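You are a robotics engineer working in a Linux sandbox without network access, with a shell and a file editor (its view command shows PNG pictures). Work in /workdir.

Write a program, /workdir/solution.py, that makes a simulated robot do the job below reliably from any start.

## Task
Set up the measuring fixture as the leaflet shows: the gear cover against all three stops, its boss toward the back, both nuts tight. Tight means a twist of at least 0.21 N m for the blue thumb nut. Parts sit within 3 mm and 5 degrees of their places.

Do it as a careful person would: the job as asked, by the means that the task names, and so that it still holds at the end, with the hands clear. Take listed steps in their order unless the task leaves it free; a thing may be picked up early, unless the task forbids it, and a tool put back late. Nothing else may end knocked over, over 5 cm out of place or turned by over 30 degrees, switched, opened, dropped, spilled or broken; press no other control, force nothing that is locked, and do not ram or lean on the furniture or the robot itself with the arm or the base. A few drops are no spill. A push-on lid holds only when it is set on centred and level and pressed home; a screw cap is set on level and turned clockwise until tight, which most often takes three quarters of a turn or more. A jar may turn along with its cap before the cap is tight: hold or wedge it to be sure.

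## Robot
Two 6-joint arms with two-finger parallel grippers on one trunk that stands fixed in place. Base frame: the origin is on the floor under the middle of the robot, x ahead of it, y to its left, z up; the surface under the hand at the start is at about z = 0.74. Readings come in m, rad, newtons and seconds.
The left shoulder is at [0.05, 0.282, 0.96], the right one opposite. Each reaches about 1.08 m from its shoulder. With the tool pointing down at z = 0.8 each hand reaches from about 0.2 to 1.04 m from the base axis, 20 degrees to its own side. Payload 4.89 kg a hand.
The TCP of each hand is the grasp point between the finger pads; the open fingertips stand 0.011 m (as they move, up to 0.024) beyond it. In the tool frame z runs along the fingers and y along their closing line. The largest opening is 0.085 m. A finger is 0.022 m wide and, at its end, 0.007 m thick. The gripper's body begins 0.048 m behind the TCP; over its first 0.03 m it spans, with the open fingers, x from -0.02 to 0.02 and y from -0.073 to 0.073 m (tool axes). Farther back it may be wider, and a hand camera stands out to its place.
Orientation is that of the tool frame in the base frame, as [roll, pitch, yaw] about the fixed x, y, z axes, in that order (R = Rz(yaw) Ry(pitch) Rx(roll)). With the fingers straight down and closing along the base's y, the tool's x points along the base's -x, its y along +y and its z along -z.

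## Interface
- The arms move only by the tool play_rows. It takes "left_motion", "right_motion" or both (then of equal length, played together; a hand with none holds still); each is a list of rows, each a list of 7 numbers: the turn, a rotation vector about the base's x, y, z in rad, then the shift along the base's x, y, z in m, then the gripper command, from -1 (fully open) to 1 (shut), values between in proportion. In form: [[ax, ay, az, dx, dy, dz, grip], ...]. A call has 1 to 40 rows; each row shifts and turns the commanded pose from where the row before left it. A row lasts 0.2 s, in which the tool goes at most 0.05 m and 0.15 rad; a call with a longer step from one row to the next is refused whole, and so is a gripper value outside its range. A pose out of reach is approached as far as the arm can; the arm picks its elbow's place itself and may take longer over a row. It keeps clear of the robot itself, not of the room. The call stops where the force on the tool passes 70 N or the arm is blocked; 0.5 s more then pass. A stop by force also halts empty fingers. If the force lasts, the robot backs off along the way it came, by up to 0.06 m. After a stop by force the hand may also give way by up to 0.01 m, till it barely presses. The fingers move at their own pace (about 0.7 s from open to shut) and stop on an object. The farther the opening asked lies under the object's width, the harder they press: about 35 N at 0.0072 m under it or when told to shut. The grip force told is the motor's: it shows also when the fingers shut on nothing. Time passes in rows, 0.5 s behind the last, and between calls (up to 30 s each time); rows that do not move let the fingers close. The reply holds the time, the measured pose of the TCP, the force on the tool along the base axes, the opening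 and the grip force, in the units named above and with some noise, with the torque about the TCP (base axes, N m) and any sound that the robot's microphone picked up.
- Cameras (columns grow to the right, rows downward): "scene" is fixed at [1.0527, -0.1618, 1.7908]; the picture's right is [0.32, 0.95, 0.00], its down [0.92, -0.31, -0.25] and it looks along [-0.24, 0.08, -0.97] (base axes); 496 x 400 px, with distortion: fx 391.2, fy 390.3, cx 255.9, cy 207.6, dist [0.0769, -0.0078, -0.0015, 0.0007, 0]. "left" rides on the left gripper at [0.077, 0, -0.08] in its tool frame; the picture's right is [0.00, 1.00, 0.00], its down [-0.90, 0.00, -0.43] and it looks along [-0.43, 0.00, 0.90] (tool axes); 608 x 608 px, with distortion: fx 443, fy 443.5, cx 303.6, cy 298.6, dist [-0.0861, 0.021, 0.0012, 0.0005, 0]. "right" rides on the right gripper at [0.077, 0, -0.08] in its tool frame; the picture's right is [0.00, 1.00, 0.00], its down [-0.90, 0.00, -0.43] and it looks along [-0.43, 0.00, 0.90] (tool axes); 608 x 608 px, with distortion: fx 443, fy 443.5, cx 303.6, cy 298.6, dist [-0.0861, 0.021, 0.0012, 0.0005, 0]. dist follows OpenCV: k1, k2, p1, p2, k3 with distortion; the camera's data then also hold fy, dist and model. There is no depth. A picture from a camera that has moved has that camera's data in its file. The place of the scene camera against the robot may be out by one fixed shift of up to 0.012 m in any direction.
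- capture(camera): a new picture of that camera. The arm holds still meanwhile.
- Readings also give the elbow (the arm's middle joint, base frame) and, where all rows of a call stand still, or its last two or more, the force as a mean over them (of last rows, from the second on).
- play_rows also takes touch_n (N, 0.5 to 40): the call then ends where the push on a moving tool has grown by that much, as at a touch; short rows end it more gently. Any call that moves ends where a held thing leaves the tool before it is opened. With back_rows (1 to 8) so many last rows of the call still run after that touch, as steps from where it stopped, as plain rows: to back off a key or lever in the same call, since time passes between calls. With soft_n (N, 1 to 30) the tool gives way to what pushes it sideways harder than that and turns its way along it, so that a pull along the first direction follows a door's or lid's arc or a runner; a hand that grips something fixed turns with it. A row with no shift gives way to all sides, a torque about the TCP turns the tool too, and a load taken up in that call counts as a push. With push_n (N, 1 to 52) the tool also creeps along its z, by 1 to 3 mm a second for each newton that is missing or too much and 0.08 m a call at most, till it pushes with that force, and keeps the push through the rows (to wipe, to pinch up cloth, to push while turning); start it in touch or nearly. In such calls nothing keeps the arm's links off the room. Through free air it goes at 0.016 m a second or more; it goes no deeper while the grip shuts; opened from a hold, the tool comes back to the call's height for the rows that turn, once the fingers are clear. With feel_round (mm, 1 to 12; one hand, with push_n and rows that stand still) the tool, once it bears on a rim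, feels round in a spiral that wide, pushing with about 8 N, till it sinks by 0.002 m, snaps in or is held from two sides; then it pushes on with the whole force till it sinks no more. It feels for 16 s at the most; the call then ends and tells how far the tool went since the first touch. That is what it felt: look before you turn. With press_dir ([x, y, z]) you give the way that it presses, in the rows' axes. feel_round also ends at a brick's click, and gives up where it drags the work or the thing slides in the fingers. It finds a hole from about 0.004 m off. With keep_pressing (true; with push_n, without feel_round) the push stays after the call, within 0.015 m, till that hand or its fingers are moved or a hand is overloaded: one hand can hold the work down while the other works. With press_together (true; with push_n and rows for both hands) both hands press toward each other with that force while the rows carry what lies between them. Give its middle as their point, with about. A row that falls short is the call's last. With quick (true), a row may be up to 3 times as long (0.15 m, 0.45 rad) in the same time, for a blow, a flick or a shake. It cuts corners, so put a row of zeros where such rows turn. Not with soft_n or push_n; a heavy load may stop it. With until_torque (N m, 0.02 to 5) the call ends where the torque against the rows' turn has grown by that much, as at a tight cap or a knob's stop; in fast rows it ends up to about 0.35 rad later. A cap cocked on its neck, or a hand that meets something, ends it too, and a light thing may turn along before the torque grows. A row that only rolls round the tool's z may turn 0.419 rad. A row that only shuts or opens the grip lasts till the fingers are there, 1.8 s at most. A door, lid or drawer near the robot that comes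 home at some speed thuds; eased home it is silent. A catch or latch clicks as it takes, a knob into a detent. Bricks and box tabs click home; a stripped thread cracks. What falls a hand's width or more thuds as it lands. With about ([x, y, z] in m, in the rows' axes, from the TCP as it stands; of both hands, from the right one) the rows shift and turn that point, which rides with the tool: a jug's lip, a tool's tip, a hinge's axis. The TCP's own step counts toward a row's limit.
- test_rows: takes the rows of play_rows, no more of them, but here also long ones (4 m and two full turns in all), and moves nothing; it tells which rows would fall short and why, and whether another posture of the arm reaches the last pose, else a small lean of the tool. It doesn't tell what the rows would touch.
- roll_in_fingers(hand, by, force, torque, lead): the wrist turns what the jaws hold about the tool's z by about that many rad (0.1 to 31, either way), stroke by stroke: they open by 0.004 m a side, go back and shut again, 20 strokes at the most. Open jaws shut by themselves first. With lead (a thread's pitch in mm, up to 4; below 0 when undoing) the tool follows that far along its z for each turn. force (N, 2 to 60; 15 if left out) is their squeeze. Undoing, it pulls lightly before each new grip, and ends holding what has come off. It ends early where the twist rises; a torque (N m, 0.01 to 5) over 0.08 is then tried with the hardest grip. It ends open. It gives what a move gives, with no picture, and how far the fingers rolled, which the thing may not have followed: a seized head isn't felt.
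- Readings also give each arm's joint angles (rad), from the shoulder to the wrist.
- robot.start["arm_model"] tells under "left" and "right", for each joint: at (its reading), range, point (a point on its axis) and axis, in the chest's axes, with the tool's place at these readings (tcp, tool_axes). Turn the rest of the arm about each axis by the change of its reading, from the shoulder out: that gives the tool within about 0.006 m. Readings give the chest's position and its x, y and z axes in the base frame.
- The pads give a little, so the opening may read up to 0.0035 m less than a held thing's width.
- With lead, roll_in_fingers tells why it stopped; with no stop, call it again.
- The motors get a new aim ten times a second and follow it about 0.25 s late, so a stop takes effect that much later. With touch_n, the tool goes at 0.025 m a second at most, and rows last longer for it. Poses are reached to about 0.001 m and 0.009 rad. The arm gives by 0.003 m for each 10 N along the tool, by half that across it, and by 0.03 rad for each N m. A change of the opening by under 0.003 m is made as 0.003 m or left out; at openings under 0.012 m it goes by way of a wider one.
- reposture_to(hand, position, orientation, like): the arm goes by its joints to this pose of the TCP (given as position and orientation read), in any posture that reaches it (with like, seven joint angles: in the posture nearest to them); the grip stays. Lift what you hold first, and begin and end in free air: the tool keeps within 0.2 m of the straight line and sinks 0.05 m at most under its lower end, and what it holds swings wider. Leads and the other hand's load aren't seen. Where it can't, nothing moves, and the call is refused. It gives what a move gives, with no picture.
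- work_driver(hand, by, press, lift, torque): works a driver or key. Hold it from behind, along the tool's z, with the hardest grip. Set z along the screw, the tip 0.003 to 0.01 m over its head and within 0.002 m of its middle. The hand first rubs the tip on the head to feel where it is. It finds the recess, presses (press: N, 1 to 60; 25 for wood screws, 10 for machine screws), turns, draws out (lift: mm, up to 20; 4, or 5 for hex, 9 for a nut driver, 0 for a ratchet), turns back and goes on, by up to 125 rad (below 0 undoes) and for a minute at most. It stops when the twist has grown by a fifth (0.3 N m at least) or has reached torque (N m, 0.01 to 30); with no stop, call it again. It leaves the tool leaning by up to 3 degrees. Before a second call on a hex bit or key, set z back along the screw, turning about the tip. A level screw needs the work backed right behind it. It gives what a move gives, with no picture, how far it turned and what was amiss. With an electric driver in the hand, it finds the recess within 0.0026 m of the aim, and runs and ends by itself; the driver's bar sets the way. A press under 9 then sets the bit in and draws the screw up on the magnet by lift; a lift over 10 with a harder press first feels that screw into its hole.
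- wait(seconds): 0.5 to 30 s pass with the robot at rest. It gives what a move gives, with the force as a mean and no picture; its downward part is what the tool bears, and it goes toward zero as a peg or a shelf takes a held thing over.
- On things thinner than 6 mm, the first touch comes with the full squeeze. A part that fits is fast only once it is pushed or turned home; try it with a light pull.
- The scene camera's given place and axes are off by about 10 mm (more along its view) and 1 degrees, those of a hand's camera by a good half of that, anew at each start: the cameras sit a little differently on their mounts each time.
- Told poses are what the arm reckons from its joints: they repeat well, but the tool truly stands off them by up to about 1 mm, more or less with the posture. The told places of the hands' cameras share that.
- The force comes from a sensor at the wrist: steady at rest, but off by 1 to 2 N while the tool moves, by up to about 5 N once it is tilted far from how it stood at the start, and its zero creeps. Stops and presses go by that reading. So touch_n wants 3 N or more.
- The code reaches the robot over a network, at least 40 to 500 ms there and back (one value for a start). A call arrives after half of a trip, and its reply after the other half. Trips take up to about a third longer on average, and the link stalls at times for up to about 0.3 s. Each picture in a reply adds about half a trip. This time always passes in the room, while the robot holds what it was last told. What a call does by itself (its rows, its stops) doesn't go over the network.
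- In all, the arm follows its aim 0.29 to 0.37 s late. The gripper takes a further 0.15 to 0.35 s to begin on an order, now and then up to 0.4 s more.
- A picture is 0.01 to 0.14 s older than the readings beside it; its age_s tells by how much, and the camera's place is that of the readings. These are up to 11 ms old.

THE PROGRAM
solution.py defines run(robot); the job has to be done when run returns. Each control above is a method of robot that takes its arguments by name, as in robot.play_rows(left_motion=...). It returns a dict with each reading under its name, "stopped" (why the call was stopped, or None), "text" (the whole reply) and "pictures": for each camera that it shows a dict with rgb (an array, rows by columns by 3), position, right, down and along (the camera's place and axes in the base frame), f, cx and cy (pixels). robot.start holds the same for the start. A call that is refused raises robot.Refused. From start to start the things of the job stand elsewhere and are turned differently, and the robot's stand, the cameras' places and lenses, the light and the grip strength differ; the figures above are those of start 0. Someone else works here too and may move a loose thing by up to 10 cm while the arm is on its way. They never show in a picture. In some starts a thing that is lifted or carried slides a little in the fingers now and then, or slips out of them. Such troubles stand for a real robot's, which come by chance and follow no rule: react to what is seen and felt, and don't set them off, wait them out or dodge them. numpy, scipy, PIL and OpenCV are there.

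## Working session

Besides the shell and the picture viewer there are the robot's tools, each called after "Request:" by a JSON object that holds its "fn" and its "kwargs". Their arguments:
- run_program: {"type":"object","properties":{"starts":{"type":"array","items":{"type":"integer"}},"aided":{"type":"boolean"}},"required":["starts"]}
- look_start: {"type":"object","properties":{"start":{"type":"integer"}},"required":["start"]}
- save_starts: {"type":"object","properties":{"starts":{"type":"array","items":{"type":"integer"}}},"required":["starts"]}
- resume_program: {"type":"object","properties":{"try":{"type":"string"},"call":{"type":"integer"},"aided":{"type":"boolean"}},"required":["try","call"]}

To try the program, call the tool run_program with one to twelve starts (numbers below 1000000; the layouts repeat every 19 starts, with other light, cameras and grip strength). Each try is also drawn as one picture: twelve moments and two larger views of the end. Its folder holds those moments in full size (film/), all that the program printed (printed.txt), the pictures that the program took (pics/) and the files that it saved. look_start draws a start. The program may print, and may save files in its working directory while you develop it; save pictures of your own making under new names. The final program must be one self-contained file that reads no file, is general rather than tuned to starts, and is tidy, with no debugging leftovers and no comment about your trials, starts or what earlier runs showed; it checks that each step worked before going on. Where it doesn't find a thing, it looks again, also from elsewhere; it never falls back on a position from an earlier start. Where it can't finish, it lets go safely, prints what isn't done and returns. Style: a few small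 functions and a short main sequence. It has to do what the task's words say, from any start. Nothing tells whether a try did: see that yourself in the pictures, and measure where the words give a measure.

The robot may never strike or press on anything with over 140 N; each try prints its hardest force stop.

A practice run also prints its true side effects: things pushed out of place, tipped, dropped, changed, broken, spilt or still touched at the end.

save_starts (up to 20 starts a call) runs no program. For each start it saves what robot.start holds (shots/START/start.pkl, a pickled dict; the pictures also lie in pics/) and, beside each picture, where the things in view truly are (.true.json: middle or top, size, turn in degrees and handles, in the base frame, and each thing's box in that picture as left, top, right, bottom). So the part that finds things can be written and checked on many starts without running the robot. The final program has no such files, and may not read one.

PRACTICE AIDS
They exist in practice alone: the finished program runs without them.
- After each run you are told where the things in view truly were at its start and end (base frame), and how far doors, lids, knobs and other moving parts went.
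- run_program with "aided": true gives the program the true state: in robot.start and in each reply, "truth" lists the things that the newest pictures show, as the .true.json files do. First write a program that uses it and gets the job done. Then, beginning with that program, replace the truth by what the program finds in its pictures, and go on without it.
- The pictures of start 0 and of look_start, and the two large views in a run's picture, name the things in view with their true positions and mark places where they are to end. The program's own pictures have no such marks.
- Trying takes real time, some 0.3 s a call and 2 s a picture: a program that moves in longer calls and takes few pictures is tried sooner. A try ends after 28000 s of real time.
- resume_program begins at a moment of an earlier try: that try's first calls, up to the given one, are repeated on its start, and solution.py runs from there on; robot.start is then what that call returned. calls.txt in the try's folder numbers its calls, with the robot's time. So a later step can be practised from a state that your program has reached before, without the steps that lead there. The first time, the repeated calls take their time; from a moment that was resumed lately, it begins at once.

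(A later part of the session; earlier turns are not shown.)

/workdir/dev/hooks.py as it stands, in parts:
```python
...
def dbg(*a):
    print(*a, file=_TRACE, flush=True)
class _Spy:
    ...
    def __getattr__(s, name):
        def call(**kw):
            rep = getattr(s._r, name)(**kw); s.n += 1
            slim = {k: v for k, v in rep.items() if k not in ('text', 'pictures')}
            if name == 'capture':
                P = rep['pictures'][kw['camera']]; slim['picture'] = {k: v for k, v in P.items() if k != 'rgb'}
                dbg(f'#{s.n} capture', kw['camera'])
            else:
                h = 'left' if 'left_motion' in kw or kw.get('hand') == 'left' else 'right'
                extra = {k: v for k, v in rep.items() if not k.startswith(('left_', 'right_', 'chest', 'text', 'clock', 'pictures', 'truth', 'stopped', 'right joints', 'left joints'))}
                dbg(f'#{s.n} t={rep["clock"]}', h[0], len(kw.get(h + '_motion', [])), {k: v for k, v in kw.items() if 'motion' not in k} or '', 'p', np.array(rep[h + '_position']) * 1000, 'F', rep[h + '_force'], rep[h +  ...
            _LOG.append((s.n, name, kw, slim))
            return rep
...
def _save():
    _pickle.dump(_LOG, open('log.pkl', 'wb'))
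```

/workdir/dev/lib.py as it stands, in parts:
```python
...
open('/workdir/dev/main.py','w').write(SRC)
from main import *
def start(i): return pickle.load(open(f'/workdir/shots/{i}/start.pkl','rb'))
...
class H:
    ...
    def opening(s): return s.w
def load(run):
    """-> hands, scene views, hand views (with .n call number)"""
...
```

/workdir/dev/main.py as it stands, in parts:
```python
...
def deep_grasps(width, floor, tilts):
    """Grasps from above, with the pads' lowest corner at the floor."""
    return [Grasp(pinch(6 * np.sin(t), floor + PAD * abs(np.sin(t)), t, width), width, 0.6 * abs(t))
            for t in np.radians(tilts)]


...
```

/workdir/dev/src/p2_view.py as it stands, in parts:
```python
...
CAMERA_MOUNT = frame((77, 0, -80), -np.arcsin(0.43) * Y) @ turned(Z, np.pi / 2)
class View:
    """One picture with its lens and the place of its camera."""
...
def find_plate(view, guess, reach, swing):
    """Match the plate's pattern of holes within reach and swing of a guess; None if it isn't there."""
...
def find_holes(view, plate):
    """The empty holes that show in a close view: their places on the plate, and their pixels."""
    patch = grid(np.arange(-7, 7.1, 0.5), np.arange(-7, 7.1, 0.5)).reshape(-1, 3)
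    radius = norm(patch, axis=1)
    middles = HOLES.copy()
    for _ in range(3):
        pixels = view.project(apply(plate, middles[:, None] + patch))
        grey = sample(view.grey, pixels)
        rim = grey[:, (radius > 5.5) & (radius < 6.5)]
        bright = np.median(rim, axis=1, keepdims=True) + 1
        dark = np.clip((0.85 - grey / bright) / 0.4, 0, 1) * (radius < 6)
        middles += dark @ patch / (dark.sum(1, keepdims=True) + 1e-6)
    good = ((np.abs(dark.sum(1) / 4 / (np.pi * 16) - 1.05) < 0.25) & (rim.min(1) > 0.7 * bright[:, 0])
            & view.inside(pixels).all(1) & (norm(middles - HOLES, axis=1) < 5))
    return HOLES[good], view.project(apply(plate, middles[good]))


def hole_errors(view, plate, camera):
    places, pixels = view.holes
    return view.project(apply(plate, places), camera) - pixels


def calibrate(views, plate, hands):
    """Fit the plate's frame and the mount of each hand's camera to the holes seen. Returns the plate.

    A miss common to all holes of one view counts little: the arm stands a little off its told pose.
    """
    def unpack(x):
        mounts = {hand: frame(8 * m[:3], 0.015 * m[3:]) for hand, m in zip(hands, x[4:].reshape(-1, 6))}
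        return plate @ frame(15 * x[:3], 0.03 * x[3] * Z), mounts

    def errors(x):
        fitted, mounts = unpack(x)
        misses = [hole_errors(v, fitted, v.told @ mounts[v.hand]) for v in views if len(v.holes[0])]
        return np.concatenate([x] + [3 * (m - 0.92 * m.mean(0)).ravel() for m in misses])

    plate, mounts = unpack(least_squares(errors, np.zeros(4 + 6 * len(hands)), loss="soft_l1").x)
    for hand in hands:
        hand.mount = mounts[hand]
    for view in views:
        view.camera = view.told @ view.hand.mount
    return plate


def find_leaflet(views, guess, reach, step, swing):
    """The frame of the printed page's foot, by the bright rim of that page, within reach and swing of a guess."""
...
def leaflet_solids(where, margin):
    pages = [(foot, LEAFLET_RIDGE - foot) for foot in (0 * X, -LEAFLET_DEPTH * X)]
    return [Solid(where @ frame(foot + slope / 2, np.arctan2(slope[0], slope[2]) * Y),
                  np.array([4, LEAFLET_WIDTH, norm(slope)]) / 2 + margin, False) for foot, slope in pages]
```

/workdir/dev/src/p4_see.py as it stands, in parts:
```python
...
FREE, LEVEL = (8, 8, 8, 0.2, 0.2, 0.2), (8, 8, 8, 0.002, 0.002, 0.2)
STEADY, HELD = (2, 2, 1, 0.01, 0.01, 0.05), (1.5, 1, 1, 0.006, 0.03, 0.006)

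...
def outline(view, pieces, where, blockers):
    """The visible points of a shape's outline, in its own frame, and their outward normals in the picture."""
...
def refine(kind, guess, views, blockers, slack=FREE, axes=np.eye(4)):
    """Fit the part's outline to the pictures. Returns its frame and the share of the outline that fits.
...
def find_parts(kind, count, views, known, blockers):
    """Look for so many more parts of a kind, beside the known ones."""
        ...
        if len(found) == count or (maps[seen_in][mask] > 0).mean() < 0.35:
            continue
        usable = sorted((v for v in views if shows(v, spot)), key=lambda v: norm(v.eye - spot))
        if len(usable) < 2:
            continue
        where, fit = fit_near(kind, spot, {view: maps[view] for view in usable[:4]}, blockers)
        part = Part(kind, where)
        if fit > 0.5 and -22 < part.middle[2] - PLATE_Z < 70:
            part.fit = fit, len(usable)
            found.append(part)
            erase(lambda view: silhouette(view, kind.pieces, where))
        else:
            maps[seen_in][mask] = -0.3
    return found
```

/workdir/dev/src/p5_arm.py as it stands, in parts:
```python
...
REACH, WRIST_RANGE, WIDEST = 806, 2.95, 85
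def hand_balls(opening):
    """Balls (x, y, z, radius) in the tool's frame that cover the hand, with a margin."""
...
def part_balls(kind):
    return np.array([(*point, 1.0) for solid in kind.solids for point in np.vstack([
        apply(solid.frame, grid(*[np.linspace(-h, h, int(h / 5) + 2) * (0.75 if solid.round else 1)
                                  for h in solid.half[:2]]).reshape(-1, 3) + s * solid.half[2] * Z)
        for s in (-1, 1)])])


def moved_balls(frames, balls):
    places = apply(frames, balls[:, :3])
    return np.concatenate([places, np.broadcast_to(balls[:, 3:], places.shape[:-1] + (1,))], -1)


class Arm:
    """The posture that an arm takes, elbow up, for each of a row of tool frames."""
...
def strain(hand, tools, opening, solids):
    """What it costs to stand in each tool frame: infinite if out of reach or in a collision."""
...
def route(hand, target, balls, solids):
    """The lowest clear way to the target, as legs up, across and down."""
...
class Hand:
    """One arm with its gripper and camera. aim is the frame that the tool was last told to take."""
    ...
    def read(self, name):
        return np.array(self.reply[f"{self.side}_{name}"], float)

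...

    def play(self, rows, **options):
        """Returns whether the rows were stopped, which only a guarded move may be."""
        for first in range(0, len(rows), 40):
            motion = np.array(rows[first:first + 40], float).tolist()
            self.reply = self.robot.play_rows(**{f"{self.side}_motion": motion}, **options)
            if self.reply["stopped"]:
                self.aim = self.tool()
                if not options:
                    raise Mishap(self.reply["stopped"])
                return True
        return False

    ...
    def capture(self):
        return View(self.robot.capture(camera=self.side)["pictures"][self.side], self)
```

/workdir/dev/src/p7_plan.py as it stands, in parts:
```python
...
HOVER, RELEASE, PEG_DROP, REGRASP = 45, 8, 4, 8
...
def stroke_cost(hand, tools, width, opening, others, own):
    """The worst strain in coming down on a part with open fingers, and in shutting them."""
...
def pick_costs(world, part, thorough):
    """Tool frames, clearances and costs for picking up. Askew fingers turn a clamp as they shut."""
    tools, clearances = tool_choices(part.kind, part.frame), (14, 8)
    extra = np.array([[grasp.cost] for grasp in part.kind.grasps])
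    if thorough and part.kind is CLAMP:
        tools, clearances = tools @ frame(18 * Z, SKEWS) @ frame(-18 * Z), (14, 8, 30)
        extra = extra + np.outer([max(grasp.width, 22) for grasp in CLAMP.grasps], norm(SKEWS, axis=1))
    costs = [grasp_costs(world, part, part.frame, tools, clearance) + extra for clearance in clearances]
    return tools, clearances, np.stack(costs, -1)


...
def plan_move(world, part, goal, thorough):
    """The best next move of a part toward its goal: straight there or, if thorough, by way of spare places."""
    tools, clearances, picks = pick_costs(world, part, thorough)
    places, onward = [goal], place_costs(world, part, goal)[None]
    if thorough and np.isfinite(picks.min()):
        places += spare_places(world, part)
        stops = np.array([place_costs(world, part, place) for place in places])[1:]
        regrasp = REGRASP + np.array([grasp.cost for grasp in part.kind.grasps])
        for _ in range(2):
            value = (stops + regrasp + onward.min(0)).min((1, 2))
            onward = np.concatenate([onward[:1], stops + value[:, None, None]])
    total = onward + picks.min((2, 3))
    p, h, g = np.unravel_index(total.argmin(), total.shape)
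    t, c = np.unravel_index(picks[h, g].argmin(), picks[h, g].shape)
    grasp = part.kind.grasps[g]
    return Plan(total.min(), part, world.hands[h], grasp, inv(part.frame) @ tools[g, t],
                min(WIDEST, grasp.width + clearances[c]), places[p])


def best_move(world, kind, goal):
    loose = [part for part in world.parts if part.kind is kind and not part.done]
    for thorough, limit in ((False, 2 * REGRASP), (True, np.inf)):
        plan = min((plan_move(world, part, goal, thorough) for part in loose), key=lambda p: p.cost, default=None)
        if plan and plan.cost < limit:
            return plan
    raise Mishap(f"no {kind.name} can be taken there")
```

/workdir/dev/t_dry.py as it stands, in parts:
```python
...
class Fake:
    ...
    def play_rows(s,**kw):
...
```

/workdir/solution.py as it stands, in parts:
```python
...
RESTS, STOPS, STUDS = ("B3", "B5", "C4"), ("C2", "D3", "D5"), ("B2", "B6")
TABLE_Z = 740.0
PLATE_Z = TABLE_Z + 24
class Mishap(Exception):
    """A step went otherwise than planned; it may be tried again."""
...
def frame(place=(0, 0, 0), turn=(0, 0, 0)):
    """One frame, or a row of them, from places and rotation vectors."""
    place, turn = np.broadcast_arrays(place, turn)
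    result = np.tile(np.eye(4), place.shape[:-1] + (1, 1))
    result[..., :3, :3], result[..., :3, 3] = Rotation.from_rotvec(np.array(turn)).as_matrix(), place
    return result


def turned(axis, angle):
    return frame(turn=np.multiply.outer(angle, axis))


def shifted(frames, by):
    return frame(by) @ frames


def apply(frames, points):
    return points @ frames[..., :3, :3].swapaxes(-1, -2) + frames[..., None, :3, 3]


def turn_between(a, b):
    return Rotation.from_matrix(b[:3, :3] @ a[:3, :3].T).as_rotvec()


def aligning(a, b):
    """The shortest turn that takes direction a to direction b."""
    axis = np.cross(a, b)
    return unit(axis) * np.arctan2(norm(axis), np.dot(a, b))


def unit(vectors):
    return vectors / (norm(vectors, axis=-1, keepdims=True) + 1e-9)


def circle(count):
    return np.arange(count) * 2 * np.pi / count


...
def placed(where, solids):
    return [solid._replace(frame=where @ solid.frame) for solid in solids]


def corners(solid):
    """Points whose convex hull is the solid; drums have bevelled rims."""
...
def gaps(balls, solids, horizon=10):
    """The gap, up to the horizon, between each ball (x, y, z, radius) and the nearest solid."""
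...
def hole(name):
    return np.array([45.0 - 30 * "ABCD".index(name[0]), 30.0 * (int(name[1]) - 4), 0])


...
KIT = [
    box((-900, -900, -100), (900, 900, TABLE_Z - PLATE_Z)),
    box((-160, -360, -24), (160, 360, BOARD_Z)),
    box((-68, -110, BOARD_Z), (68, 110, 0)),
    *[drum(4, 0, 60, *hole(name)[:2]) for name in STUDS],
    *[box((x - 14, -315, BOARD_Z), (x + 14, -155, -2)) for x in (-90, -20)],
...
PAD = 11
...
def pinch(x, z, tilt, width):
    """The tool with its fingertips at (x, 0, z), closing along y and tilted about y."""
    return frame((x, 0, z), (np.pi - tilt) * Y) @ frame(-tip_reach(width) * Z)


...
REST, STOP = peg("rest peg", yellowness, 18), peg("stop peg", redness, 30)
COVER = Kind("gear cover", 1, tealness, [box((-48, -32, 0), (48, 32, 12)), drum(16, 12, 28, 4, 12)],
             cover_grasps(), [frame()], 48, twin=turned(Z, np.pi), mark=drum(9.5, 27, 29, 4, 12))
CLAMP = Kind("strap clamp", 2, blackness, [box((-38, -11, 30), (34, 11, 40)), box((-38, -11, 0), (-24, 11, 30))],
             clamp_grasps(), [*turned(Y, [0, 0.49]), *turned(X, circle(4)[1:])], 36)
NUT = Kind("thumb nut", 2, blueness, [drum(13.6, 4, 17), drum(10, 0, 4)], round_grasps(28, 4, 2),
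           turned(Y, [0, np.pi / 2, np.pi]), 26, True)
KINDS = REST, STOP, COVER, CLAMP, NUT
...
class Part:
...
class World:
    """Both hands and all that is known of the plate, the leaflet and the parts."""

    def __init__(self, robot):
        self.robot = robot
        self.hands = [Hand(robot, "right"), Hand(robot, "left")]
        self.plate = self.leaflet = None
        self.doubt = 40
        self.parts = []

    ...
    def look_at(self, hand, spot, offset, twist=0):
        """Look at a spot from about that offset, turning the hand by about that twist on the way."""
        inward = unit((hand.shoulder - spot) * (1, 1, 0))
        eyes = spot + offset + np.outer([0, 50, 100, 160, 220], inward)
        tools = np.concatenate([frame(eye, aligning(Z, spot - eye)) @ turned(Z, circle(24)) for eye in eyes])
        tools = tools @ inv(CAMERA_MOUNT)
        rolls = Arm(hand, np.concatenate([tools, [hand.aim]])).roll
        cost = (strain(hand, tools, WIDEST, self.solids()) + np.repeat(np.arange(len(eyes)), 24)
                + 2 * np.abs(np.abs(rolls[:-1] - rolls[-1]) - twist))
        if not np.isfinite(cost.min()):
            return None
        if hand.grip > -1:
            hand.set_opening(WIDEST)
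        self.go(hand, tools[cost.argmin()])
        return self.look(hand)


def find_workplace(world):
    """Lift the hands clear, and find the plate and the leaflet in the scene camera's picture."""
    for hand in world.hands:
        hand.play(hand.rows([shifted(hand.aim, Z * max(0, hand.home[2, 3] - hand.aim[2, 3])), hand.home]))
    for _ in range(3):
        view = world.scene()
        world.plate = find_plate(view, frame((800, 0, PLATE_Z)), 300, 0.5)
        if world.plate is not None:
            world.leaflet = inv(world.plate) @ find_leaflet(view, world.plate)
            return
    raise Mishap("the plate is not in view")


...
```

```bash
cd /workdir/dev; grep -h "feel\|until_torque" ../runs/00[4-8]*/printed.txt ../runs/00[4-8]*/calls.txt 2>/dev/null | cut -c1-330 | head -20; ls ../runs/008_start0 ../runs/007_start0; tail -25 ../runs/008_start0/printed.txt | cut -c1-250
```

```text
../runs/007_start0:
calls.txt
film
film.png
log.pkl
pics
printed.txt
solution.py

../runs/008_start0:
calls.txt
film
film.png
log.pkl
pics
printed.txt
solution.py
0.9 yaw 0.154 0.152 axis [-0.2259  0.1143 37.7146] [0.6, -0.6, 0.3] [0.09, 0.13, 0.11] 0.0277 None {}
0.9 yaw 0.124 0.127 axis [-0.2095  0.0972 37.8146] [0.5, -0.1, -0.1] [0.12, 0.09, 0.09] 0.0277 None {}
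0.9 yaw 0.094 0.091 axis [-0.2911  0.328  38.1146] [1.3, -0.5, 0.1] [0.1, 0.12, 0.1] 0.0277 None {}
1.0 yaw 0.064 0.065 axis [-0.2816  0.3054 38.1146] [1.3, -1.3, 0.3] [0.16, 0.1, 0.11] 0.0277 None {}
1.1 yaw 0.034 0.037 axis [-0.2749  0.2732 38.1146] [0.8, -0.1, -0.1] [0.12, 0.17, 0.12] 0.0277 None {}
0.9 yaw 0.004 0.009 axis [-0.2719  0.2409 38.0146] [0.9, -0.5, 0.0] [0.16, 0.1, 0.17] 0.0277 None {}
1.0 yaw -0.026 -0.021 axis [-0.2727  0.3029 38.0146] [0.6, -0.6, -0.4] [0.12, 0.06, 0.16] 0.0277 None {}
0.9 yaw -0.056 -0.058 axis [-0.1796  0.2267 37.7146] [1.2, -0.8, 0.2] [0.09, 0.12, 0.15] 0.0277 None {}
1.0 yaw -0.086 -0.083 axis [-0.1878  0.3102 37.7146] [1.1, -0.7, 0.4] [0.13, 0.14, 0.15] 0.0277 None {}
0.9 yaw -0.116 -0.112 axis [-0.2011  0.2737 37.7146] [0.7, -1.0, -0.1] [0.13, 0.1, 0.15] 0.0277 None {}
0.9 yaw -0.146 -0.147 axis [-0.1226  0.3082 37.7146] [0.4, -0.9, -0.3] [0.08, 0.09, 0.12] 0.0277 None {}
1.0 yaw -0.176 -0.172 axis [-0.0411  0.0929 37.9146] [0.2, -0.8, 0.2] [0.11, 0.01, 0.17] 0.0277 None {}
0.9 yaw -0.206 -0.201 axis [-0.0664  0.0581 37.9146] [0.7, -0.8, 0.3] [0.13, 0.07, 0.15] 0.0277 None {}
0.9 yaw -0.236 -0.234 axis [-0.0007  0.003  37.9146] [1.4, 1.8, 0.4] [0.08, 0.09, 0.16] 0.0277 None {}
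1.0 yaw -0.266 -0.261 axis [-0.0313 -0.018  37.9146] [1.7, 2.3, 0.6] [0.09, 0.08, 0.18] 0.0277 None {}
0.9 yaw -0.296 -0.296 axis [ 0.0225  0.0202 38.0146] [2.1, 2.4, 0.3] [0.11, 0.05, 0.11] 0.0277 None {}
0.9 yaw -0.326 -0.324 axis [-0.0179  0.0942 37.9146] [2.1, 2.3, 0.6] [0.15, 0.04, 0.09] 0.0277 None {}
1.0 yaw -0.356 -0.355 axis [ 0.0343  0.0585 37.9146] [2.3, 2.3, 0.7] [0.12, 0.07, 0.13] 0.0277 None {}
0.9 yaw -0.386 -0.38 axis [-0.0081  0.0482 37.9146] [2.1, 3.0, 0.5] [0.06, 0.05, 0.17] 0.0277 None {}
1.0 yaw -0.416 -0.412 axis [ 0.0319  0.1048 37.9146] [1.9, 2.2, 0.7] [0.07, 0.06, 0.17] 0.0277 None {}
0.9 yaw -0.446 -0.447 axis [ 0.0635  0.0556 38.0146] [1.9, 2.0, 0.8] [0.07, 0.09, 0.07] 0.0277 None {}
0.9 yaw -0.476 -0.472 axis [-0.2889 -0.0503 37.9146] [1.6, 2.2, 0.4] [0.08, 0.05, 0.05] 0.0277 None {}
1.0 yaw -0.506 -0.509 axis [-0.27   -0.1022 37.9146] [1.7, 2.1, 0.8] [0.08, 0.06, 0.07] 0.0277 None {}
grip 0.04 0.0403 0.1 372.9 [0.8, -0.5, 0.1] [0.7955, -0.0487, 0.8299]
left move [ 0.7955 -0.0487  0.8899] err [0.1 0.1 0. ] [0. 0. 0.] t 374.0 F [0.3, -0.5, -0.1] [0.09, 0.02, -0.01] {}
```

```bash
cd /workdir/dev; ls src; python3 - <<'EOF'
import pickle,glob
seen=set()
for f in sorted(glob.glob('../runs/00[4-8]*/log.pkl')):
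    for e in pickle.load(open(f,'rb')):
        s=str([x for x in e if isinstance(x,dict)])
        for x in e:
            if isinstance(x,dict):
                for k,v in x.items():
                    if k=='stopped' and v or not k.startswith(('left_','right_','chest','clock','stopped','picture','text')):
                        key=(k,str(v)[:25] if k=='stopped' else '')
                        if key not in seen: seen.add(key); print(f[8:11],k,':',str(v)[:200])
EOF
```

```text
p1_base.py
p2_view.py
p3_kinds.py
p4_see.py
p5_arm.py
p6_world.py
p7_plan.py
004 arm_model : {'left': {'at': [0.0747, 0.44104, 0.0, 1.41249, 1.85424, 1.57097, 0.07505], 'range': [[-2.96706, 2.96706], [-1.65806, 1.95477], [0.0, 0.0], [0.03491, 2.86234], [-1.15192, 4.76475], [-2.96706, 2.96706]
004 left joints allow a turn about the tool's z of : [2.793, -3.316]
004 right joints allow a turn about the tool's z of : [2.618, -3.316]
004 taken : 
004 right hand out of reach, approached as far as the arm can : row 2 (row 2: joint 3 at its end (1 is at the shoulder); short by 0.008 m and 0.052 rad)
005 truth : [{'name': 'short rest peg', 'centre': [0.8, -0.02, 0.783], 'size': [0.016, 0.016, 0.03], 'yaw': -150.0, 'tilt': 1, 'foot_top_z': [0.768, 0.798]}, {'name': 'short rest peg', 'centre': [0.608, -0.198, 0
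005 the right tool went since the first touch : [-0.0029, 0.0017, -0.0122]
007 fingers rolled : 6.283
007 strokes : 4
```

```bash
cd /workdir/dev; python3 - <<'EOF'
p='src/p7_plan.py'; s=open(p).read()
s=s.replace("        for _ in range(2):\n            value","        for _ in range(3):\n            value")
s=s.replace("    return tools, clearances, np.stack(costs, -1)","    costs = np.stack(costs, -1)\n    return tools, clearances, costs + world.chance.uniform(0, 3 * world.setbacks, costs.shape[:2] + (1, 1))")
open(p,'w').write(s)

p='src/p4_see.py'; s=open(p).read()
s=s.replace("            part.fit = fit, len(usable)\n","            part.fit = fit, len(usable)  # DEV\n")
s=s.replace("(2, 2, 1, 0.01, 0.01, 0.05)","(2, 2, 0.4, 0.01, 0.01, 0.05)")
open(p,'w').write(s)

p='src/p5_arm.py'; s=open(p).read()
a=s.index("    def play(self, rows")
s=s[:a]+'''    def grip_rows(self, opening):
        self.grip = float(np.clip(1 - 2 * opening / WIDEST, -1, 1))
        return self.rows([self.aim])

    def play(self, rows, quick=False, **guards):
        """Returns whether the rows were stopped, which only a guarded move may be."""
        for first in range(0, len(rows), 40):
            motion = np.array(rows[first:first + 40], float).tolist()
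            self.reply = self.robot.play_rows(**{f"{self.side}_motion": motion}, quick=quick, **guards)
            if self.reply["stopped"]:
                self.aim = self.tool()
                if not guards:
                    raise Mishap(self.reply["stopped"])
                return True
        return False

    def move(self, target, step=49, **guards):
        return self.play(self.rows([target], step), **guards)

    def travel(self, target, solids, load=()):
        balls = np.vstack([hand_balls(self.opening()), *load])
        legs = [leg for leg in route(self, target, balls, solids) if not np.allclose(leg[0], leg[-1], atol=1e-3)]
        self.play([row for leg in legs for row in self.rows([*leg[3::3], leg[-1]])])

    def set_opening(self, opening):
        self.play(self.grip_rows(opening))

    def holds(self, width):
        return -3.5 < self.opening() - width < 2

    def capture(self):
        return View(self.robot.capture(camera=self.side)["pictures"][self.side], self)
'''
open(p,'w').write(s)
EOF
cat > src/p6_world.py <<'EOF'


# ---------------------------------------------------------------- the workplace

class World:
    """Both hands and all that is known of the plate, the leaflet and the parts."""

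    def __init__(self, robot):
        self.robot = robot
        self.hands = [Hand(robot, "right"), Hand(robot, "left")]
        self.plate = self.leaflet = self.last_seen = None
        self.parts, self.doubt = [], 45
        self.setbacks, self.chance = 0, np.random.default_rng(0)

    def solids(self, without=None):
        found = placed(self.plate, KIT + leaflet_solids(self.leaflet, self.doubt))
        return found + [s for part in self.parts if part is not without for s in placed(part.frame, part.kind.solids)]

    def at(self, place):
        return apply(self.plate, np.array([place], float))[0]

    def missing(self, kind):
        return kind.count - sum(part.kind is kind for part in self.parts)

    def forget(self, part):
        self.parts.remove(part)
        self.last_seen = part.middle

    def park(self, hands):
        for hand in hands:
            if norm(hand.aim[:3, 3] - hand.home[:3, 3]) > 20:
                hand.travel(hand.home, self.solids())

    def go(self, hand, target, load=(), without=None):
        self.park([other for other in self.hands if other is not hand])
        hand.travel(target, self.solids(without), load)

    def look(self, hand):
        """Take a picture and, once the plate is measured, tie the hand's pose to it."""
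        view = hand.capture()
        if not self.doubt:
            tie_to_holes(view, self.plate)
        hand.bias += view.tool[:3, 3] - hand.tool()[:3, 3]
        hand.aim = view.tool
        return view

    def look_at(self, hand, spot, offset, twist=0):
        """Look at a spot from about that offset, turning the hand by about that twist on the way."""
        inward = unit((hand.shoulder - spot) * (1, 1, 0))
        eyes = spot + offset + np.outer([0, 50, 100, 160, 220], inward)
        tools = np.concatenate([frame(eye, aligning(Z, spot - eye)) @ turned(Z, circle(24)) for eye in eyes])
        tools = tools @ inv(CAMERA_MOUNT)
        rolls = Arm(hand, np.concatenate([tools, [hand.aim]])).roll
        cost = (strain(hand, tools, WIDEST, self.solids()) + np.repeat(np.arange(len(eyes)), 24)
                + 2 * np.abs(np.abs(rolls[:-1] - rolls[-1]) - twist))
        if not np.isfinite(cost.min()):
            return []
        self.go(hand, tools[cost.argmin()])
        if hand.grip > -1:
            hand.set_opening(WIDEST)
        return [self.look(hand)]

    def look_twice(self, hand, spot, height=350):
        """Two pictures of a spot, one from either side; the nearer side first."""
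        side = np.copysign(90, hand.aim[1, 3] - spot[1])
        return [view for y in (side, -side) for view in self.look_at(hand, spot, (-30, y, height))]


def find_workplace(world):
    """Lift the hands clear, and find the plate and the leaflet in the scene camera's picture."""
    for hand in world.hands:
        hand.play(hand.rows([shifted(hand.aim, Z * max(0, hand.home[2, 3] - hand.aim[2, 3])), hand.home]))
    for _ in range(3):
        view = View(world.robot.capture(camera="scene")["pictures"]["scene"])
        world.plate = find_plate(view, frame((800, 0, PLATE_Z)), 300, 0.5)
        if world.plate is not None:
            before_plate = world.plate @ frame((-180, 0, TABLE_Z - PLATE_Z))
            world.leaflet = inv(world.plate) @ find_leaflet([view], before_plate, (80, 220), 5, 0.2)
            return
    raise Mishap("the plate is not in view")


PLATE_VIEWS = ((-40, 0, 330), 0), ((0, -80, 230), 1.4), ((80, 30, 230), 1.4), ((-80, 40, 220), 1.4)
KIT_SPOTS = [(-90, -250), (80, -250)], [(-20, 270)]
SEARCH_SPOTS = [(x, y, -10) for x in (-130, 30, 190) for y in (-450, -250, 0, 250, 450)]


def survey(world):
    """Measure the plate and the hands' cameras against each other, and find the leaflet and the parts."""
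    views = []
    for hand, spots in zip(world.hands, KIT_SPOTS):
        for offset, twist in PLATE_VIEWS:
            for view in world.look_at(hand, world.at((0, 0, 0)), offset, twist):
                views.append(view)
                seen = find_plate(view, world.plate, 60, 0.05)
                if seen is not None:
                    view.holes = find_holes(view, seen)
                    world.plate, world.doubt = calibrate(views, world.plate, world.hands), 18
        for x, y in spots:
            views += world.look_twice(hand, world.at((x, y, -10)))
    for view in views:
        view.holes = find_holes(view, world.plate)
    world.plate, world.doubt = calibrate(views, world.plate, world.hands), 0
    for view in views:
        tie_to_holes(view, world.plate)
    world.leaflet = inv(world.plate) @ find_leaflet(views, world.plate @ world.leaflet, (26, 14), 2, 0.04)
    take_stock(world, views)


def settled(world, kind, where):
    """The frame raised or lowered so that the part rests on what lies just under it."""
    for solids in (kind.solids, kind.body):
        points = apply(where, np.vstack([corners(solid) for solid in solids]))
        lowest = points[points[:, 2] < points[:, 2].min() + 1.5]
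        gap = gaps(np.c_[lowest + 5 * Z, np.full(len(lowest), 5)], placed(world.plate, KIT)).min()
        if abs(gap) < 3.5:
            return shifted(where, -gap * Z)
    return where


def take_stock(world, views):
    """Forget the parts that these pictures show to be gone, and find those that are missing."""
    for part in list(world.parts):
        blockers = world.solids(part)
        shown = [v for v in views if len(outline(v, part.kind.pieces, part.frame, blockers)[0]) > 20]
        if shown and not part.done and refine(part.kind, part.frame, shown, blockers, STEADY)[1] < 0.4:
            world.forget(part)
    for kind in KINDS:
        for part in find_parts(kind, world.missing(kind), views, world.parts, world.solids()):
            world.parts.append(Part(kind, settled(world, kind, part.frame)))
            dbg('found', kind.name, part.middle - world.plate[:3, 3], part.frame[:3, 2], part.frame[:3, 0], part.fit)  # DEV


def search(world, kind):
    """Look for the missing parts of a kind, from where one was last seen outward."""
    last = world.at((0, -250, 0)) if world.last_seen is None else world.last_seen
    spots = sorted((world.at(spot) for spot in SEARCH_SPOTS), key=lambda spot: norm(spot - last))
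    views = []
    for spot in [np.append(last[:2], PLATE_Z - 10), *spots]:
        if not world.missing(kind):
            return
        hand = min(world.hands, key=lambda h: norm(h.shoulder - spot) + 0.2 * norm(h.aim[:3, 3] - spot))
        views = views[-4:] + world.look_twice(hand, spot, 300)
        take_stock(world, views)
EOF
python3 - <<'EOF'
p='/workdir/dev/src/p2_view.py'; s=open(p).read()
s=s.replace('''def calibrate(views''','''def tie_to_holes(view, plate):
    """Correct the place of a view's camera by the plate's holes, where these show."""
    def camera(x):
        return view.camera @ frame(x[:3], 0.003 * x[3:])

    view.holes = find_holes(view, plate)
    if len(view.holes[0]) >= 3:
        view.camera = camera(least_squares(lambda x: np.r_[x, 2 * hole_errors(view, plate, camera(x)).ravel()],
                                           np.zeros(6), loss="soft_l1").x)


def calibrate(views''')
open(p,'w').write(s)
EOF
cat > src/p8_act.py <<'EOF'


# ---------------------------------------------------------------- moving a part

def check(world, hand, part):
    """Look at a part from where the hand is and correct its frame, or forget it if it isn't there."""
    where, fit = refine(part.kind, part.frame, [world.look(hand)], world.solids(part), STEADY)
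    dbg('check', part.kind.name, round(fit, 2), where[:3, 3] - part.frame[:3, 3], np.degrees(turn_between(part.frame, where)))  # DEV
    if fit < 0.45:
        world.forget(part)
        raise Mishap(f"the {part.kind.name} is not where it was")
    part.frame = where


def pick_up(world, plan):
    """Grasp the part. Returns its frame in the tool's."""
    hand, part = plan.hand, plan.part
    hand.set_opening(plan.opening)
    world.go(hand, shifted(part.frame @ plan.hold, HOVER * Z))
    check(world, hand, part)
    tool = part.frame @ plan.hold
    hand.play(hand.rows([shifted(tool, (HOVER - 5) * Z), tool], 5), touch_n=6)
    short = hand.aim[:3, 3] - tool[:3, 3]
    if norm(short) < 3.5:
        hand.set_opening(0)
        if hand.holds(plan.grasp.width):
            return shifted(inv(plan.grasp.frame), -short @ tool[:3, :3] * (1, 0, 1))
        hand.set_opening(plan.opening)
    world.forget(part)
    raise Mishap(f"the fingers did not get hold of the {part.kind.name}")


def see_held(world, hand, kind, held):
    """The held part's frame in the tool's, as the hand's camera shows it."""
    view = world.look(hand)
    pads = frame(15 * Z)
    slides = [frame((x, 0, z), turn * Y) for x in (0, -6, 6) for z in (0, -5, 5) for turn in (0, -0.25, 0.25)]
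    best = (-1, None)
    for slide in slides:
        where, fit = refine(kind, view.tool @ pads @ slide @ inv(pads) @ held, [view], [], HELD, view.tool)
        best = max(best, (fit - 0.05 * (best[0] >= 0), inv(view.tool) @ where), key=lambda pair: pair[0])
        if best[0] > 0.7:
            break
    dbg('held', kind.name, round(best[0], 2), (best[1] @ inv(held) @ pads)[:3, 3] - pads[:3, 3], np.degrees(turn_between(held, best[1])))  # DEV
    return best[1] if best[0] > 0.4 else held


def placing_tool(world, plan, held):
    """The tool's frame that brings the held part to its place, by the best turn of a round one."""
    kind, hand = plan.part.kind, plan.hand
    tools = plan.place @ turned(Z, circle(24 if kind.round else 1)) @ inv(held)
    cost = stroke_cost(hand, shifted(tools, PEG_DROP * Z), plan.grasp.width, plan.grasp.width + RELEASE,
                       world.solids(plan.part), [])
    if not np.isfinite(cost.min()):
        raise Mishap(f"the {kind.name} can't be put down as it is held")
    return tools[(cost + [0.4 * norm(turn_between(hand.aim, tool)) for tool in tools]).argmin()]


def lower(hand, kind, tool):
    """Lower the held part to its place, feeling for the hole if it meets a rim. Returns whether it got there."""
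    def height():
        return hand.tool()[2, 3] - tool[2, 3]

    hand.play(hand.rows([shifted(tool, (kind.depth + 6) * Z), shifted(tool, -1.5 * Z)], 3.5), touch_n=6)
    dbg('lowered', height())  # DEV
    if 5 < height() < kind.depth + 3 and kind is not COVER:
        hand.play(hand.rows([hand.aim] * 3), push_n=10, feel_round=4, press_dir=[0, 0, -1])
        hand.aim = hand.tool()
        dbg('felt', hand.aim[:3, 3] - tool[:3, 3])  # DEV
        if 2 < height() < kind.depth - 2:
            hand.move(shifted(hand.aim, -(height() + 1) * Z), 3.5, touch_n=10)
    return height() < 5


def put_down(world, plan, held):
    """Carry the held part to its place, look how it sits in the fingers, and lower it there."""
    hand, kind, tries = plan.hand, plan.part.kind, 0
    above = (kind.depth + 18) * Z
    while tries < 6:
        load = moved_balls(held, part_balls(kind))
        world.go(hand, shifted(placing_tool(world, plan, held), above), [load], plan.part)
        held = see_held(world, hand, kind, held)
        tool = placing_tool(world, plan, held)
        if norm(shifted(tool, above)[:3, 3] - hand.aim[:3, 3]) > 6 or norm(turn_between(tool, hand.aim)) > 0.1:
            tries += 1
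            continue
        arrived = lower(hand, kind, tool)
        if not hand.holds(plan.grasp.width):
            raise Mishap(f"the {kind.name} slipped out")
        if arrived:
            return
        tries += 2
        hand.move(shifted(hand.aim, Z * (tool[2, 3] + above[2] - hand.aim[2, 3])))
    raise Mishap(f"the {kind.name} does not go into its place")


def release(hand, width):
    hand.set_opening(width + RELEASE)
    hand.move(shifted(hand.aim, HOVER * Z), 15)


def put_back(world, plan, origin, held):
    """Set a part that can't be placed down where it came from."""
    hand = plan.hand
    try:
        world.go(hand, shifted(origin, HOVER * Z), [moved_balls(held, part_balls(plan.part.kind))], plan.part)
    finally:
        hand.move(shifted(hand.aim, Z * (origin[2, 3] - 2 - hand.aim[2, 3])), 4, touch_n=5)
        release(hand, plan.grasp.width)


def carry(world, plan):
    hand, part = plan.hand, plan.part
    dbg('PLAN', part.kind.name, hand.side, round(plan.cost, 1), plan.grasp.width, plan.opening, (part.frame @ plan.hold)[:3, 2], plan.place[:3, 3] - world.plate[:3, 3])  # DEV
    held = pick_up(world, plan)
    origin = hand.aim
    try:
        put_down(world, plan, held)
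    except Mishap:
        if hand.holds(plan.grasp.width):
            put_back(world, plan, origin, held)
        part.frame = hand.aim @ held
        world.forget(part)
        raise
    part.frame = plan.place
    release(hand, plan.grasp.width)
    check(world, hand, part)


# ---------------------------------------------------------------- the cover against its stops

def nudge(world, cover, spot, direction):
    """Push the cover at a spot on its edge, with shut fingers, until the stops hold it."""
    tips = np.array([pinch(0, PAD * np.sin(tilt), tilt, 0) for tilt in (0, 0.15, 0.3, 0.45)])
    tools = (frame(spot - 24 * direction) @ turned(Z, circle(8))[:, None] @ world.plate @ inv(frame(world.plate[:3, 3]))
             @ tips).reshape(-1, 4, 4)
    costs = np.array([np.maximum(stroke_cost(hand, tools, 0, 0, world.solids(), []),
                                 strain(hand, shifted(tools, 20 * direction), 0, world.solids(cover)))
                      + norm(hand.aim[:3, 3] - spot) / 200 + np.abs(np.abs(tools[:, :3, 1] @ direction) - 1)
                      + [0.3 * norm(turn_between(hand.aim, tool)) for tool in tools] for hand in world.hands])
    if not np.isfinite(costs.min()):
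        raise Mishap("no room for pushing the cover")
    h, t = np.unravel_index(costs.argmin(), costs.shape)
    hand, tool = world.hands[h], tools[t]
    world.go(hand, shifted(tool, 30 * Z))
    hand.set_opening(0)
    world.look(hand)
    if hand.move(tool, 5, touch_n=6):
        raise Mishap("something is in the way beside the cover")
    hand.move(shifted(tool, 28 * direction), 1.2, touch_n=5)
    dbg('nudged', (hand.aim[:3, 3] - tool[:3, 3]) @ direction)  # DEV
    hand.play(hand.rows([tool, shifted(tool, HOVER * Z)], 12))
    return hand


def seat_cover(world, cover):
    for spot, direction in (((27, 0, 21), -X), ((-18, 44, 21), -Y), ((27, 0, 21), -X)):
        hand = nudge(world, cover, world.at(spot), world.plate[:3, :3] @ direction)
    check(world, hand, cover)
    dbg('cover', (inv(world.plate) @ cover.frame)[:3])  # DEV


# ---------------------------------------------------------------- tightening a nut

PITCH, NUT_WIDTH = 1.25, 28


def plan_stroke(world, nut, axis):
    """The hand and the tool's frames for the longest clockwise stroke about the stud."""
    angles, best = -np.arange(0, 4 * np.pi, 0.11), (0, None, None)
    for hand in world.hands:
        for grasp in deep_grasps(NUT_WIDTH, 44.5, (0, 8, -8, 16, -16, 24, -24, 32, -32)):
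            tools = axis @ turned(Z, angles) @ grasp.frame
            free = np.isfinite(stroke_cost(hand, tools, NUT_WIDTH, NUT_WIDTH + RELEASE, world.solids(nut), []))
            free &= Arm(hand, tools).spare > 4
            ends = np.flatnonzero(np.diff(np.r_[0, free, 0])).reshape(-1, 2)
            for first, last in ends:
                merit = (last - first) / (1 + 2 * grasp.cost) - norm(hand.aim[:3, 3] - axis[:3, 3]) / 200
                best = max(best, (merit, hand, tools[first:last]), key=lambda option: option[0])
    if best[0] < 3:
        raise Mishap("no room for turning the nut")
    lead = np.linspace(1, 0, len(best[2])) * len(best[2]) * 0.11 * PITCH / (2 * np.pi)
    return best[1], shifted(best[2], np.outer(lead, Z))


def tighten(world, nut, axis):
    hand, stroke = plan_stroke(world, nut, axis)
    dbg('stroke', hand.side, len(stroke) * 0.11, stroke[0][:3, 2])  # DEV
    hand.set_opening(NUT_WIDTH + RELEASE)
    world.go(hand, shifted(stroke[0], HOVER * Z))
    check(world, hand, nut)
    if hand.move(stroke[0], 5, touch_n=6):
        raise Mishap("something is in the way beside the nut")
    total = 0
    while total < 50:
        hand.set_opening(NUT_WIDTH - 3)
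        stopped = hand.play(hand.rows([*stroke[4::4], stroke[-1]], swing=0.445), quick=True, until_torque=0.15)
        reached = np.argmin([norm(turn_between(tool, hand.aim)) for tool in stroke])
        total += 0.11 * reached
        dbg('turned', total)  # DEV
        if stopped:
            break
        rows = hand.grip_rows(NUT_WIDTH + RELEASE) + hand.rows([*stroke[:reached][::-4], stroke[0]], swing=0.445)
        hand.play(rows, quick=True)
    probe(world, hand, stroke, axis)  # DEV
    release(hand, NUT_WIDTH)
EOF
cat > src/p9_main.py <<'EOF'


# ---------------------------------------------------------------- the job

def is_at(part, goal, reach, swing):
    turn = aligning(part.frame[:3, 2], goal[:3, 2]) if part.kind.round else turn_between(part.frame, goal)
    return norm(part.frame[:3, 3] - goal[:3, 3]) < reach and norm(turn) < swing


def bring(world, kind, place, reach=2.5, swing=0.07):
    """Get a part of that kind to a place on the plate. Returns the part."""
    goal, world.setbacks = world.plate @ place, 0
    for _ in range(14):
        for part in world.parts:
            if part.kind is kind and is_at(part, goal, reach, swing):
                part.done = True
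                return part
        try:
            search(world, kind)
            carry(world, best_move(world, kind, goal))
        except Mishap as mishap:
            dbg('MISHAP', mishap)  # DEV
            world.setbacks += 1
    raise Mishap(f"a {kind.name} is not in its place")


def set_up(world):
    find_workplace(world)
    survey(world)
    for name in RESTS:
        bring(world, REST, frame(hole(name)))
    for name in STOPS:
        bring(world, STOP, frame(hole(name)))
    seat_cover(world, bring(world, COVER, frame((-3, -2.5, 18), np.pi / 2 * Z), 4))
    for name, heading in zip(STUDS, (np.pi / 2, -np.pi / 2)):
        bring(world, CLAMP, frame(hole(name), heading * Z))
    for name in STUDS[::-1]:
        tighten(world, bring(world, NUT, frame(hole(name) + 47.5 * Z), 5), world.plate @ frame(hole(name)))
    world.park(world.hands)


def run(robot):
    world = World(robot)
    try:
        set_up(world)
    except Mishap as mishap:
        print("Not finished:", mishap)
EOF
cat > exp_full.py <<'EOF'
def probe(world, hand, stroke, axis):
    def tz():
        hand.play(hand.rows([hand.aim] * 3)); return hand.read('torque')[2]
    t = tz(); hand.set_opening(NUT_WIDTH + RELEASE); t0 = tz(); dbg('PROBE held', t, 'open', t0)
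    reached = np.argmin([norm(turn_between(tool, hand.aim)) for tool in stroke])
    hand.play(hand.rows([*stroke[:reached][::-4], stroke[0]], swing=0.445), quick=True)
    t0 = tz(); hand.set_opening(0); dbg('PROBE open', t0, 'shut', tz())
    for k in range(24):
        hand.move(axis @ turned(Z, -0.03) @ inv(axis) @ hand.aim); t = tz()
        dbg('PROBE', k, round(turn_between(stroke[0], hand.tool())[2], 3), round(t - t0, 3))
        if abs(t - t0) > 0.45: break
def run(robot):
    spy=_Spy(robot); world=World(spy)
    try: set_up(world)
    except Exception: print(_tb.format_exc()); dbg(_tb.format_exc())
    _save()
EOF
cat > build.py <<'EOF'
import glob, sys
src=''.join(open(f).read() for f in sorted(glob.glob('/workdir/dev/src/p*.py')))
if len(sys.argv)==1: src=''.join(l for l in src.splitlines(True) if '# DEV' not in l)
for f in sys.argv[1:]: src+=open('/workdir/dev/'+f).read()
open('/workdir/solution.py','w').write(src)
print(len(src.splitlines()),'lines')
EOF
sed -i 's/^from main import \*/from main import *\nimport main as _m; _m.dbg=lambda *a: None/' lib.py
sed -i "s/{k: v for k, v in kw.items() if 'motion' not in k} or ''/{k: v for k, v in kw.items() if 'motion' not in k and v} or ''/" hooks.py
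python3 build.py hooks.py exp_full.py; python3 -m pyflakes ../solution.py 2>&1 | head
```

```text
1339 lines
python3.13: No module named pyflakes
```

Request:
{"fn": "run_program", "kwargs": {"starts": [0,8]}}

```text
start 0: the program ran to its end; ended at 651 s after 347 calls; force stops 0; side effects: none; picture: runs/011_start0/film.png
truly, at the start (base frame, m): short rest peg middle [0.761, -0.361, 0.755], turned 142.0 degrees; short rest peg middle [0.608, -0.198, 0.755], turned 67.0 degrees; short rest peg middle [0.65, -0.281, 0.763], turned -46.0 degrees; tall stop peg middle [0.739, -0.285, 0.769], turned -171.0 degrees; tall stop peg middle [0.698, -0.331, 0.769], turned -122.0 degrees; tall stop peg middle [0.655, -0.048, 0.769], turned -164.0 degrees; gear cover middle [0.71, 0.295, 0.762], turned -40.0 degrees; strap clamp middle [0.945, -0.362, 0.752], turned 100.0 degrees; strap clamp middle [0.907, -0.206, 0.756], turned -100.0 degrees; blue thumb nut middle [0.832, 0.206, 0.756], turned -167.0 degrees; blue thumb nut middle [0.855, 0.28, 0.756], turned 90.0 degrees; fixture leaflet middle [0.515, 0.08, 0.873], turned 90.0 degrees; grid plate middle [0.785, 0.01, 0.786], turned 90.0 degrees; fixture kit board middle [0.785, 0.01, 0.759], turned 90.0 degrees
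truly, at the end (base frame, m): short rest peg middle [0.8, 0.04, 0.767], turned -25.0 degrees; short rest peg middle [0.8, -0.02, 0.767], turned -99.0 degrees; tall stop peg middle [0.77, -0.051, 0.773], turned -171.0 degrees; tall stop peg middle [0.739, -0.02, 0.773], turned -117.0 degrees; tall stop peg middle [0.739, 0.04, 0.773], turned -171.0 degrees; gear cover middle [0.779, 0.005, 0.796], turned 90.0 degrees; strap clamp middle [0.8, 0.071, 0.784], turned -90.0 degrees; strap clamp middle [0.8, -0.052, 0.784], turned 89.0 degrees; blue thumb nut middle [0.8, -0.05, 0.812], turned 150.0 degrees; blue thumb nut middle [0.8, 0.07, 0.812], turned 50.0 degrees

start 8: the program ran to its end; ended at 826 s after 382 calls; force stops 0; side effects: none; picture: runs/011_start8/film.png
truly, at the start (base frame, m): short rest peg middle [0.649, -0.394, 0.763], turned -18.0 degrees; short rest peg middle [0.65, -0.185, 0.763], turned 176.0 degrees; short rest peg middle [0.708, -0.456, 0.755], turned 168.0 degrees; tall stop peg middle [0.795, -0.292, 0.769], turned -103.0 degrees; tall stop peg middle [0.647, -0.438, 0.769], turned -144.0 degrees; tall stop peg middle [0.677, -0.22, 0.769], turned -148.0 degrees; gear cover middle [0.758, 0.171, 0.762], turned -107.0 degrees; strap clamp middle [0.891, -0.403, 0.756], turned -45.0 degrees; strap clamp middle [0.876, -0.264, 0.768], turned 99.0 degrees; blue thumb nut middle [0.855, 0.1, 0.756], turned 90.0 degrees; blue thumb nut middle [0.855, 0.18, 0.756], turned 90.0 degrees; fixture leaflet middle [0.511, 0.004, 0.873], turned 90.0 degrees; grid plate middle [0.785, -0.09, 0.786], turned 90.0 degrees; fixture kit board middle [0.785, -0.09, 0.759], turned 90.0 degrees
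truly, at the end (base frame, m): tall stop peg middle [0.77, -0.15, 0.773], turned -106.0 degrees; tall stop peg middle [0.74, -0.119, 0.773], turned -135.0 degrees; tall stop peg middle [0.74, -0.06, 0.773], turned -153.0 degrees; gear cover middle [0.779, -0.094, 0.796], turned 90.0 degrees; strap clamp middle [0.8, -0.027, 0.784], turned -90.0 degrees; strap clamp middle [0.801, -0.151, 0.784], turned 90.0 degrees; blue thumb nut middle [0.8, -0.15, 0.812], turned 60.0 degrees; blue thumb nut middle [0.8, -0.03, 0.812], turned 48.0 degrees
```

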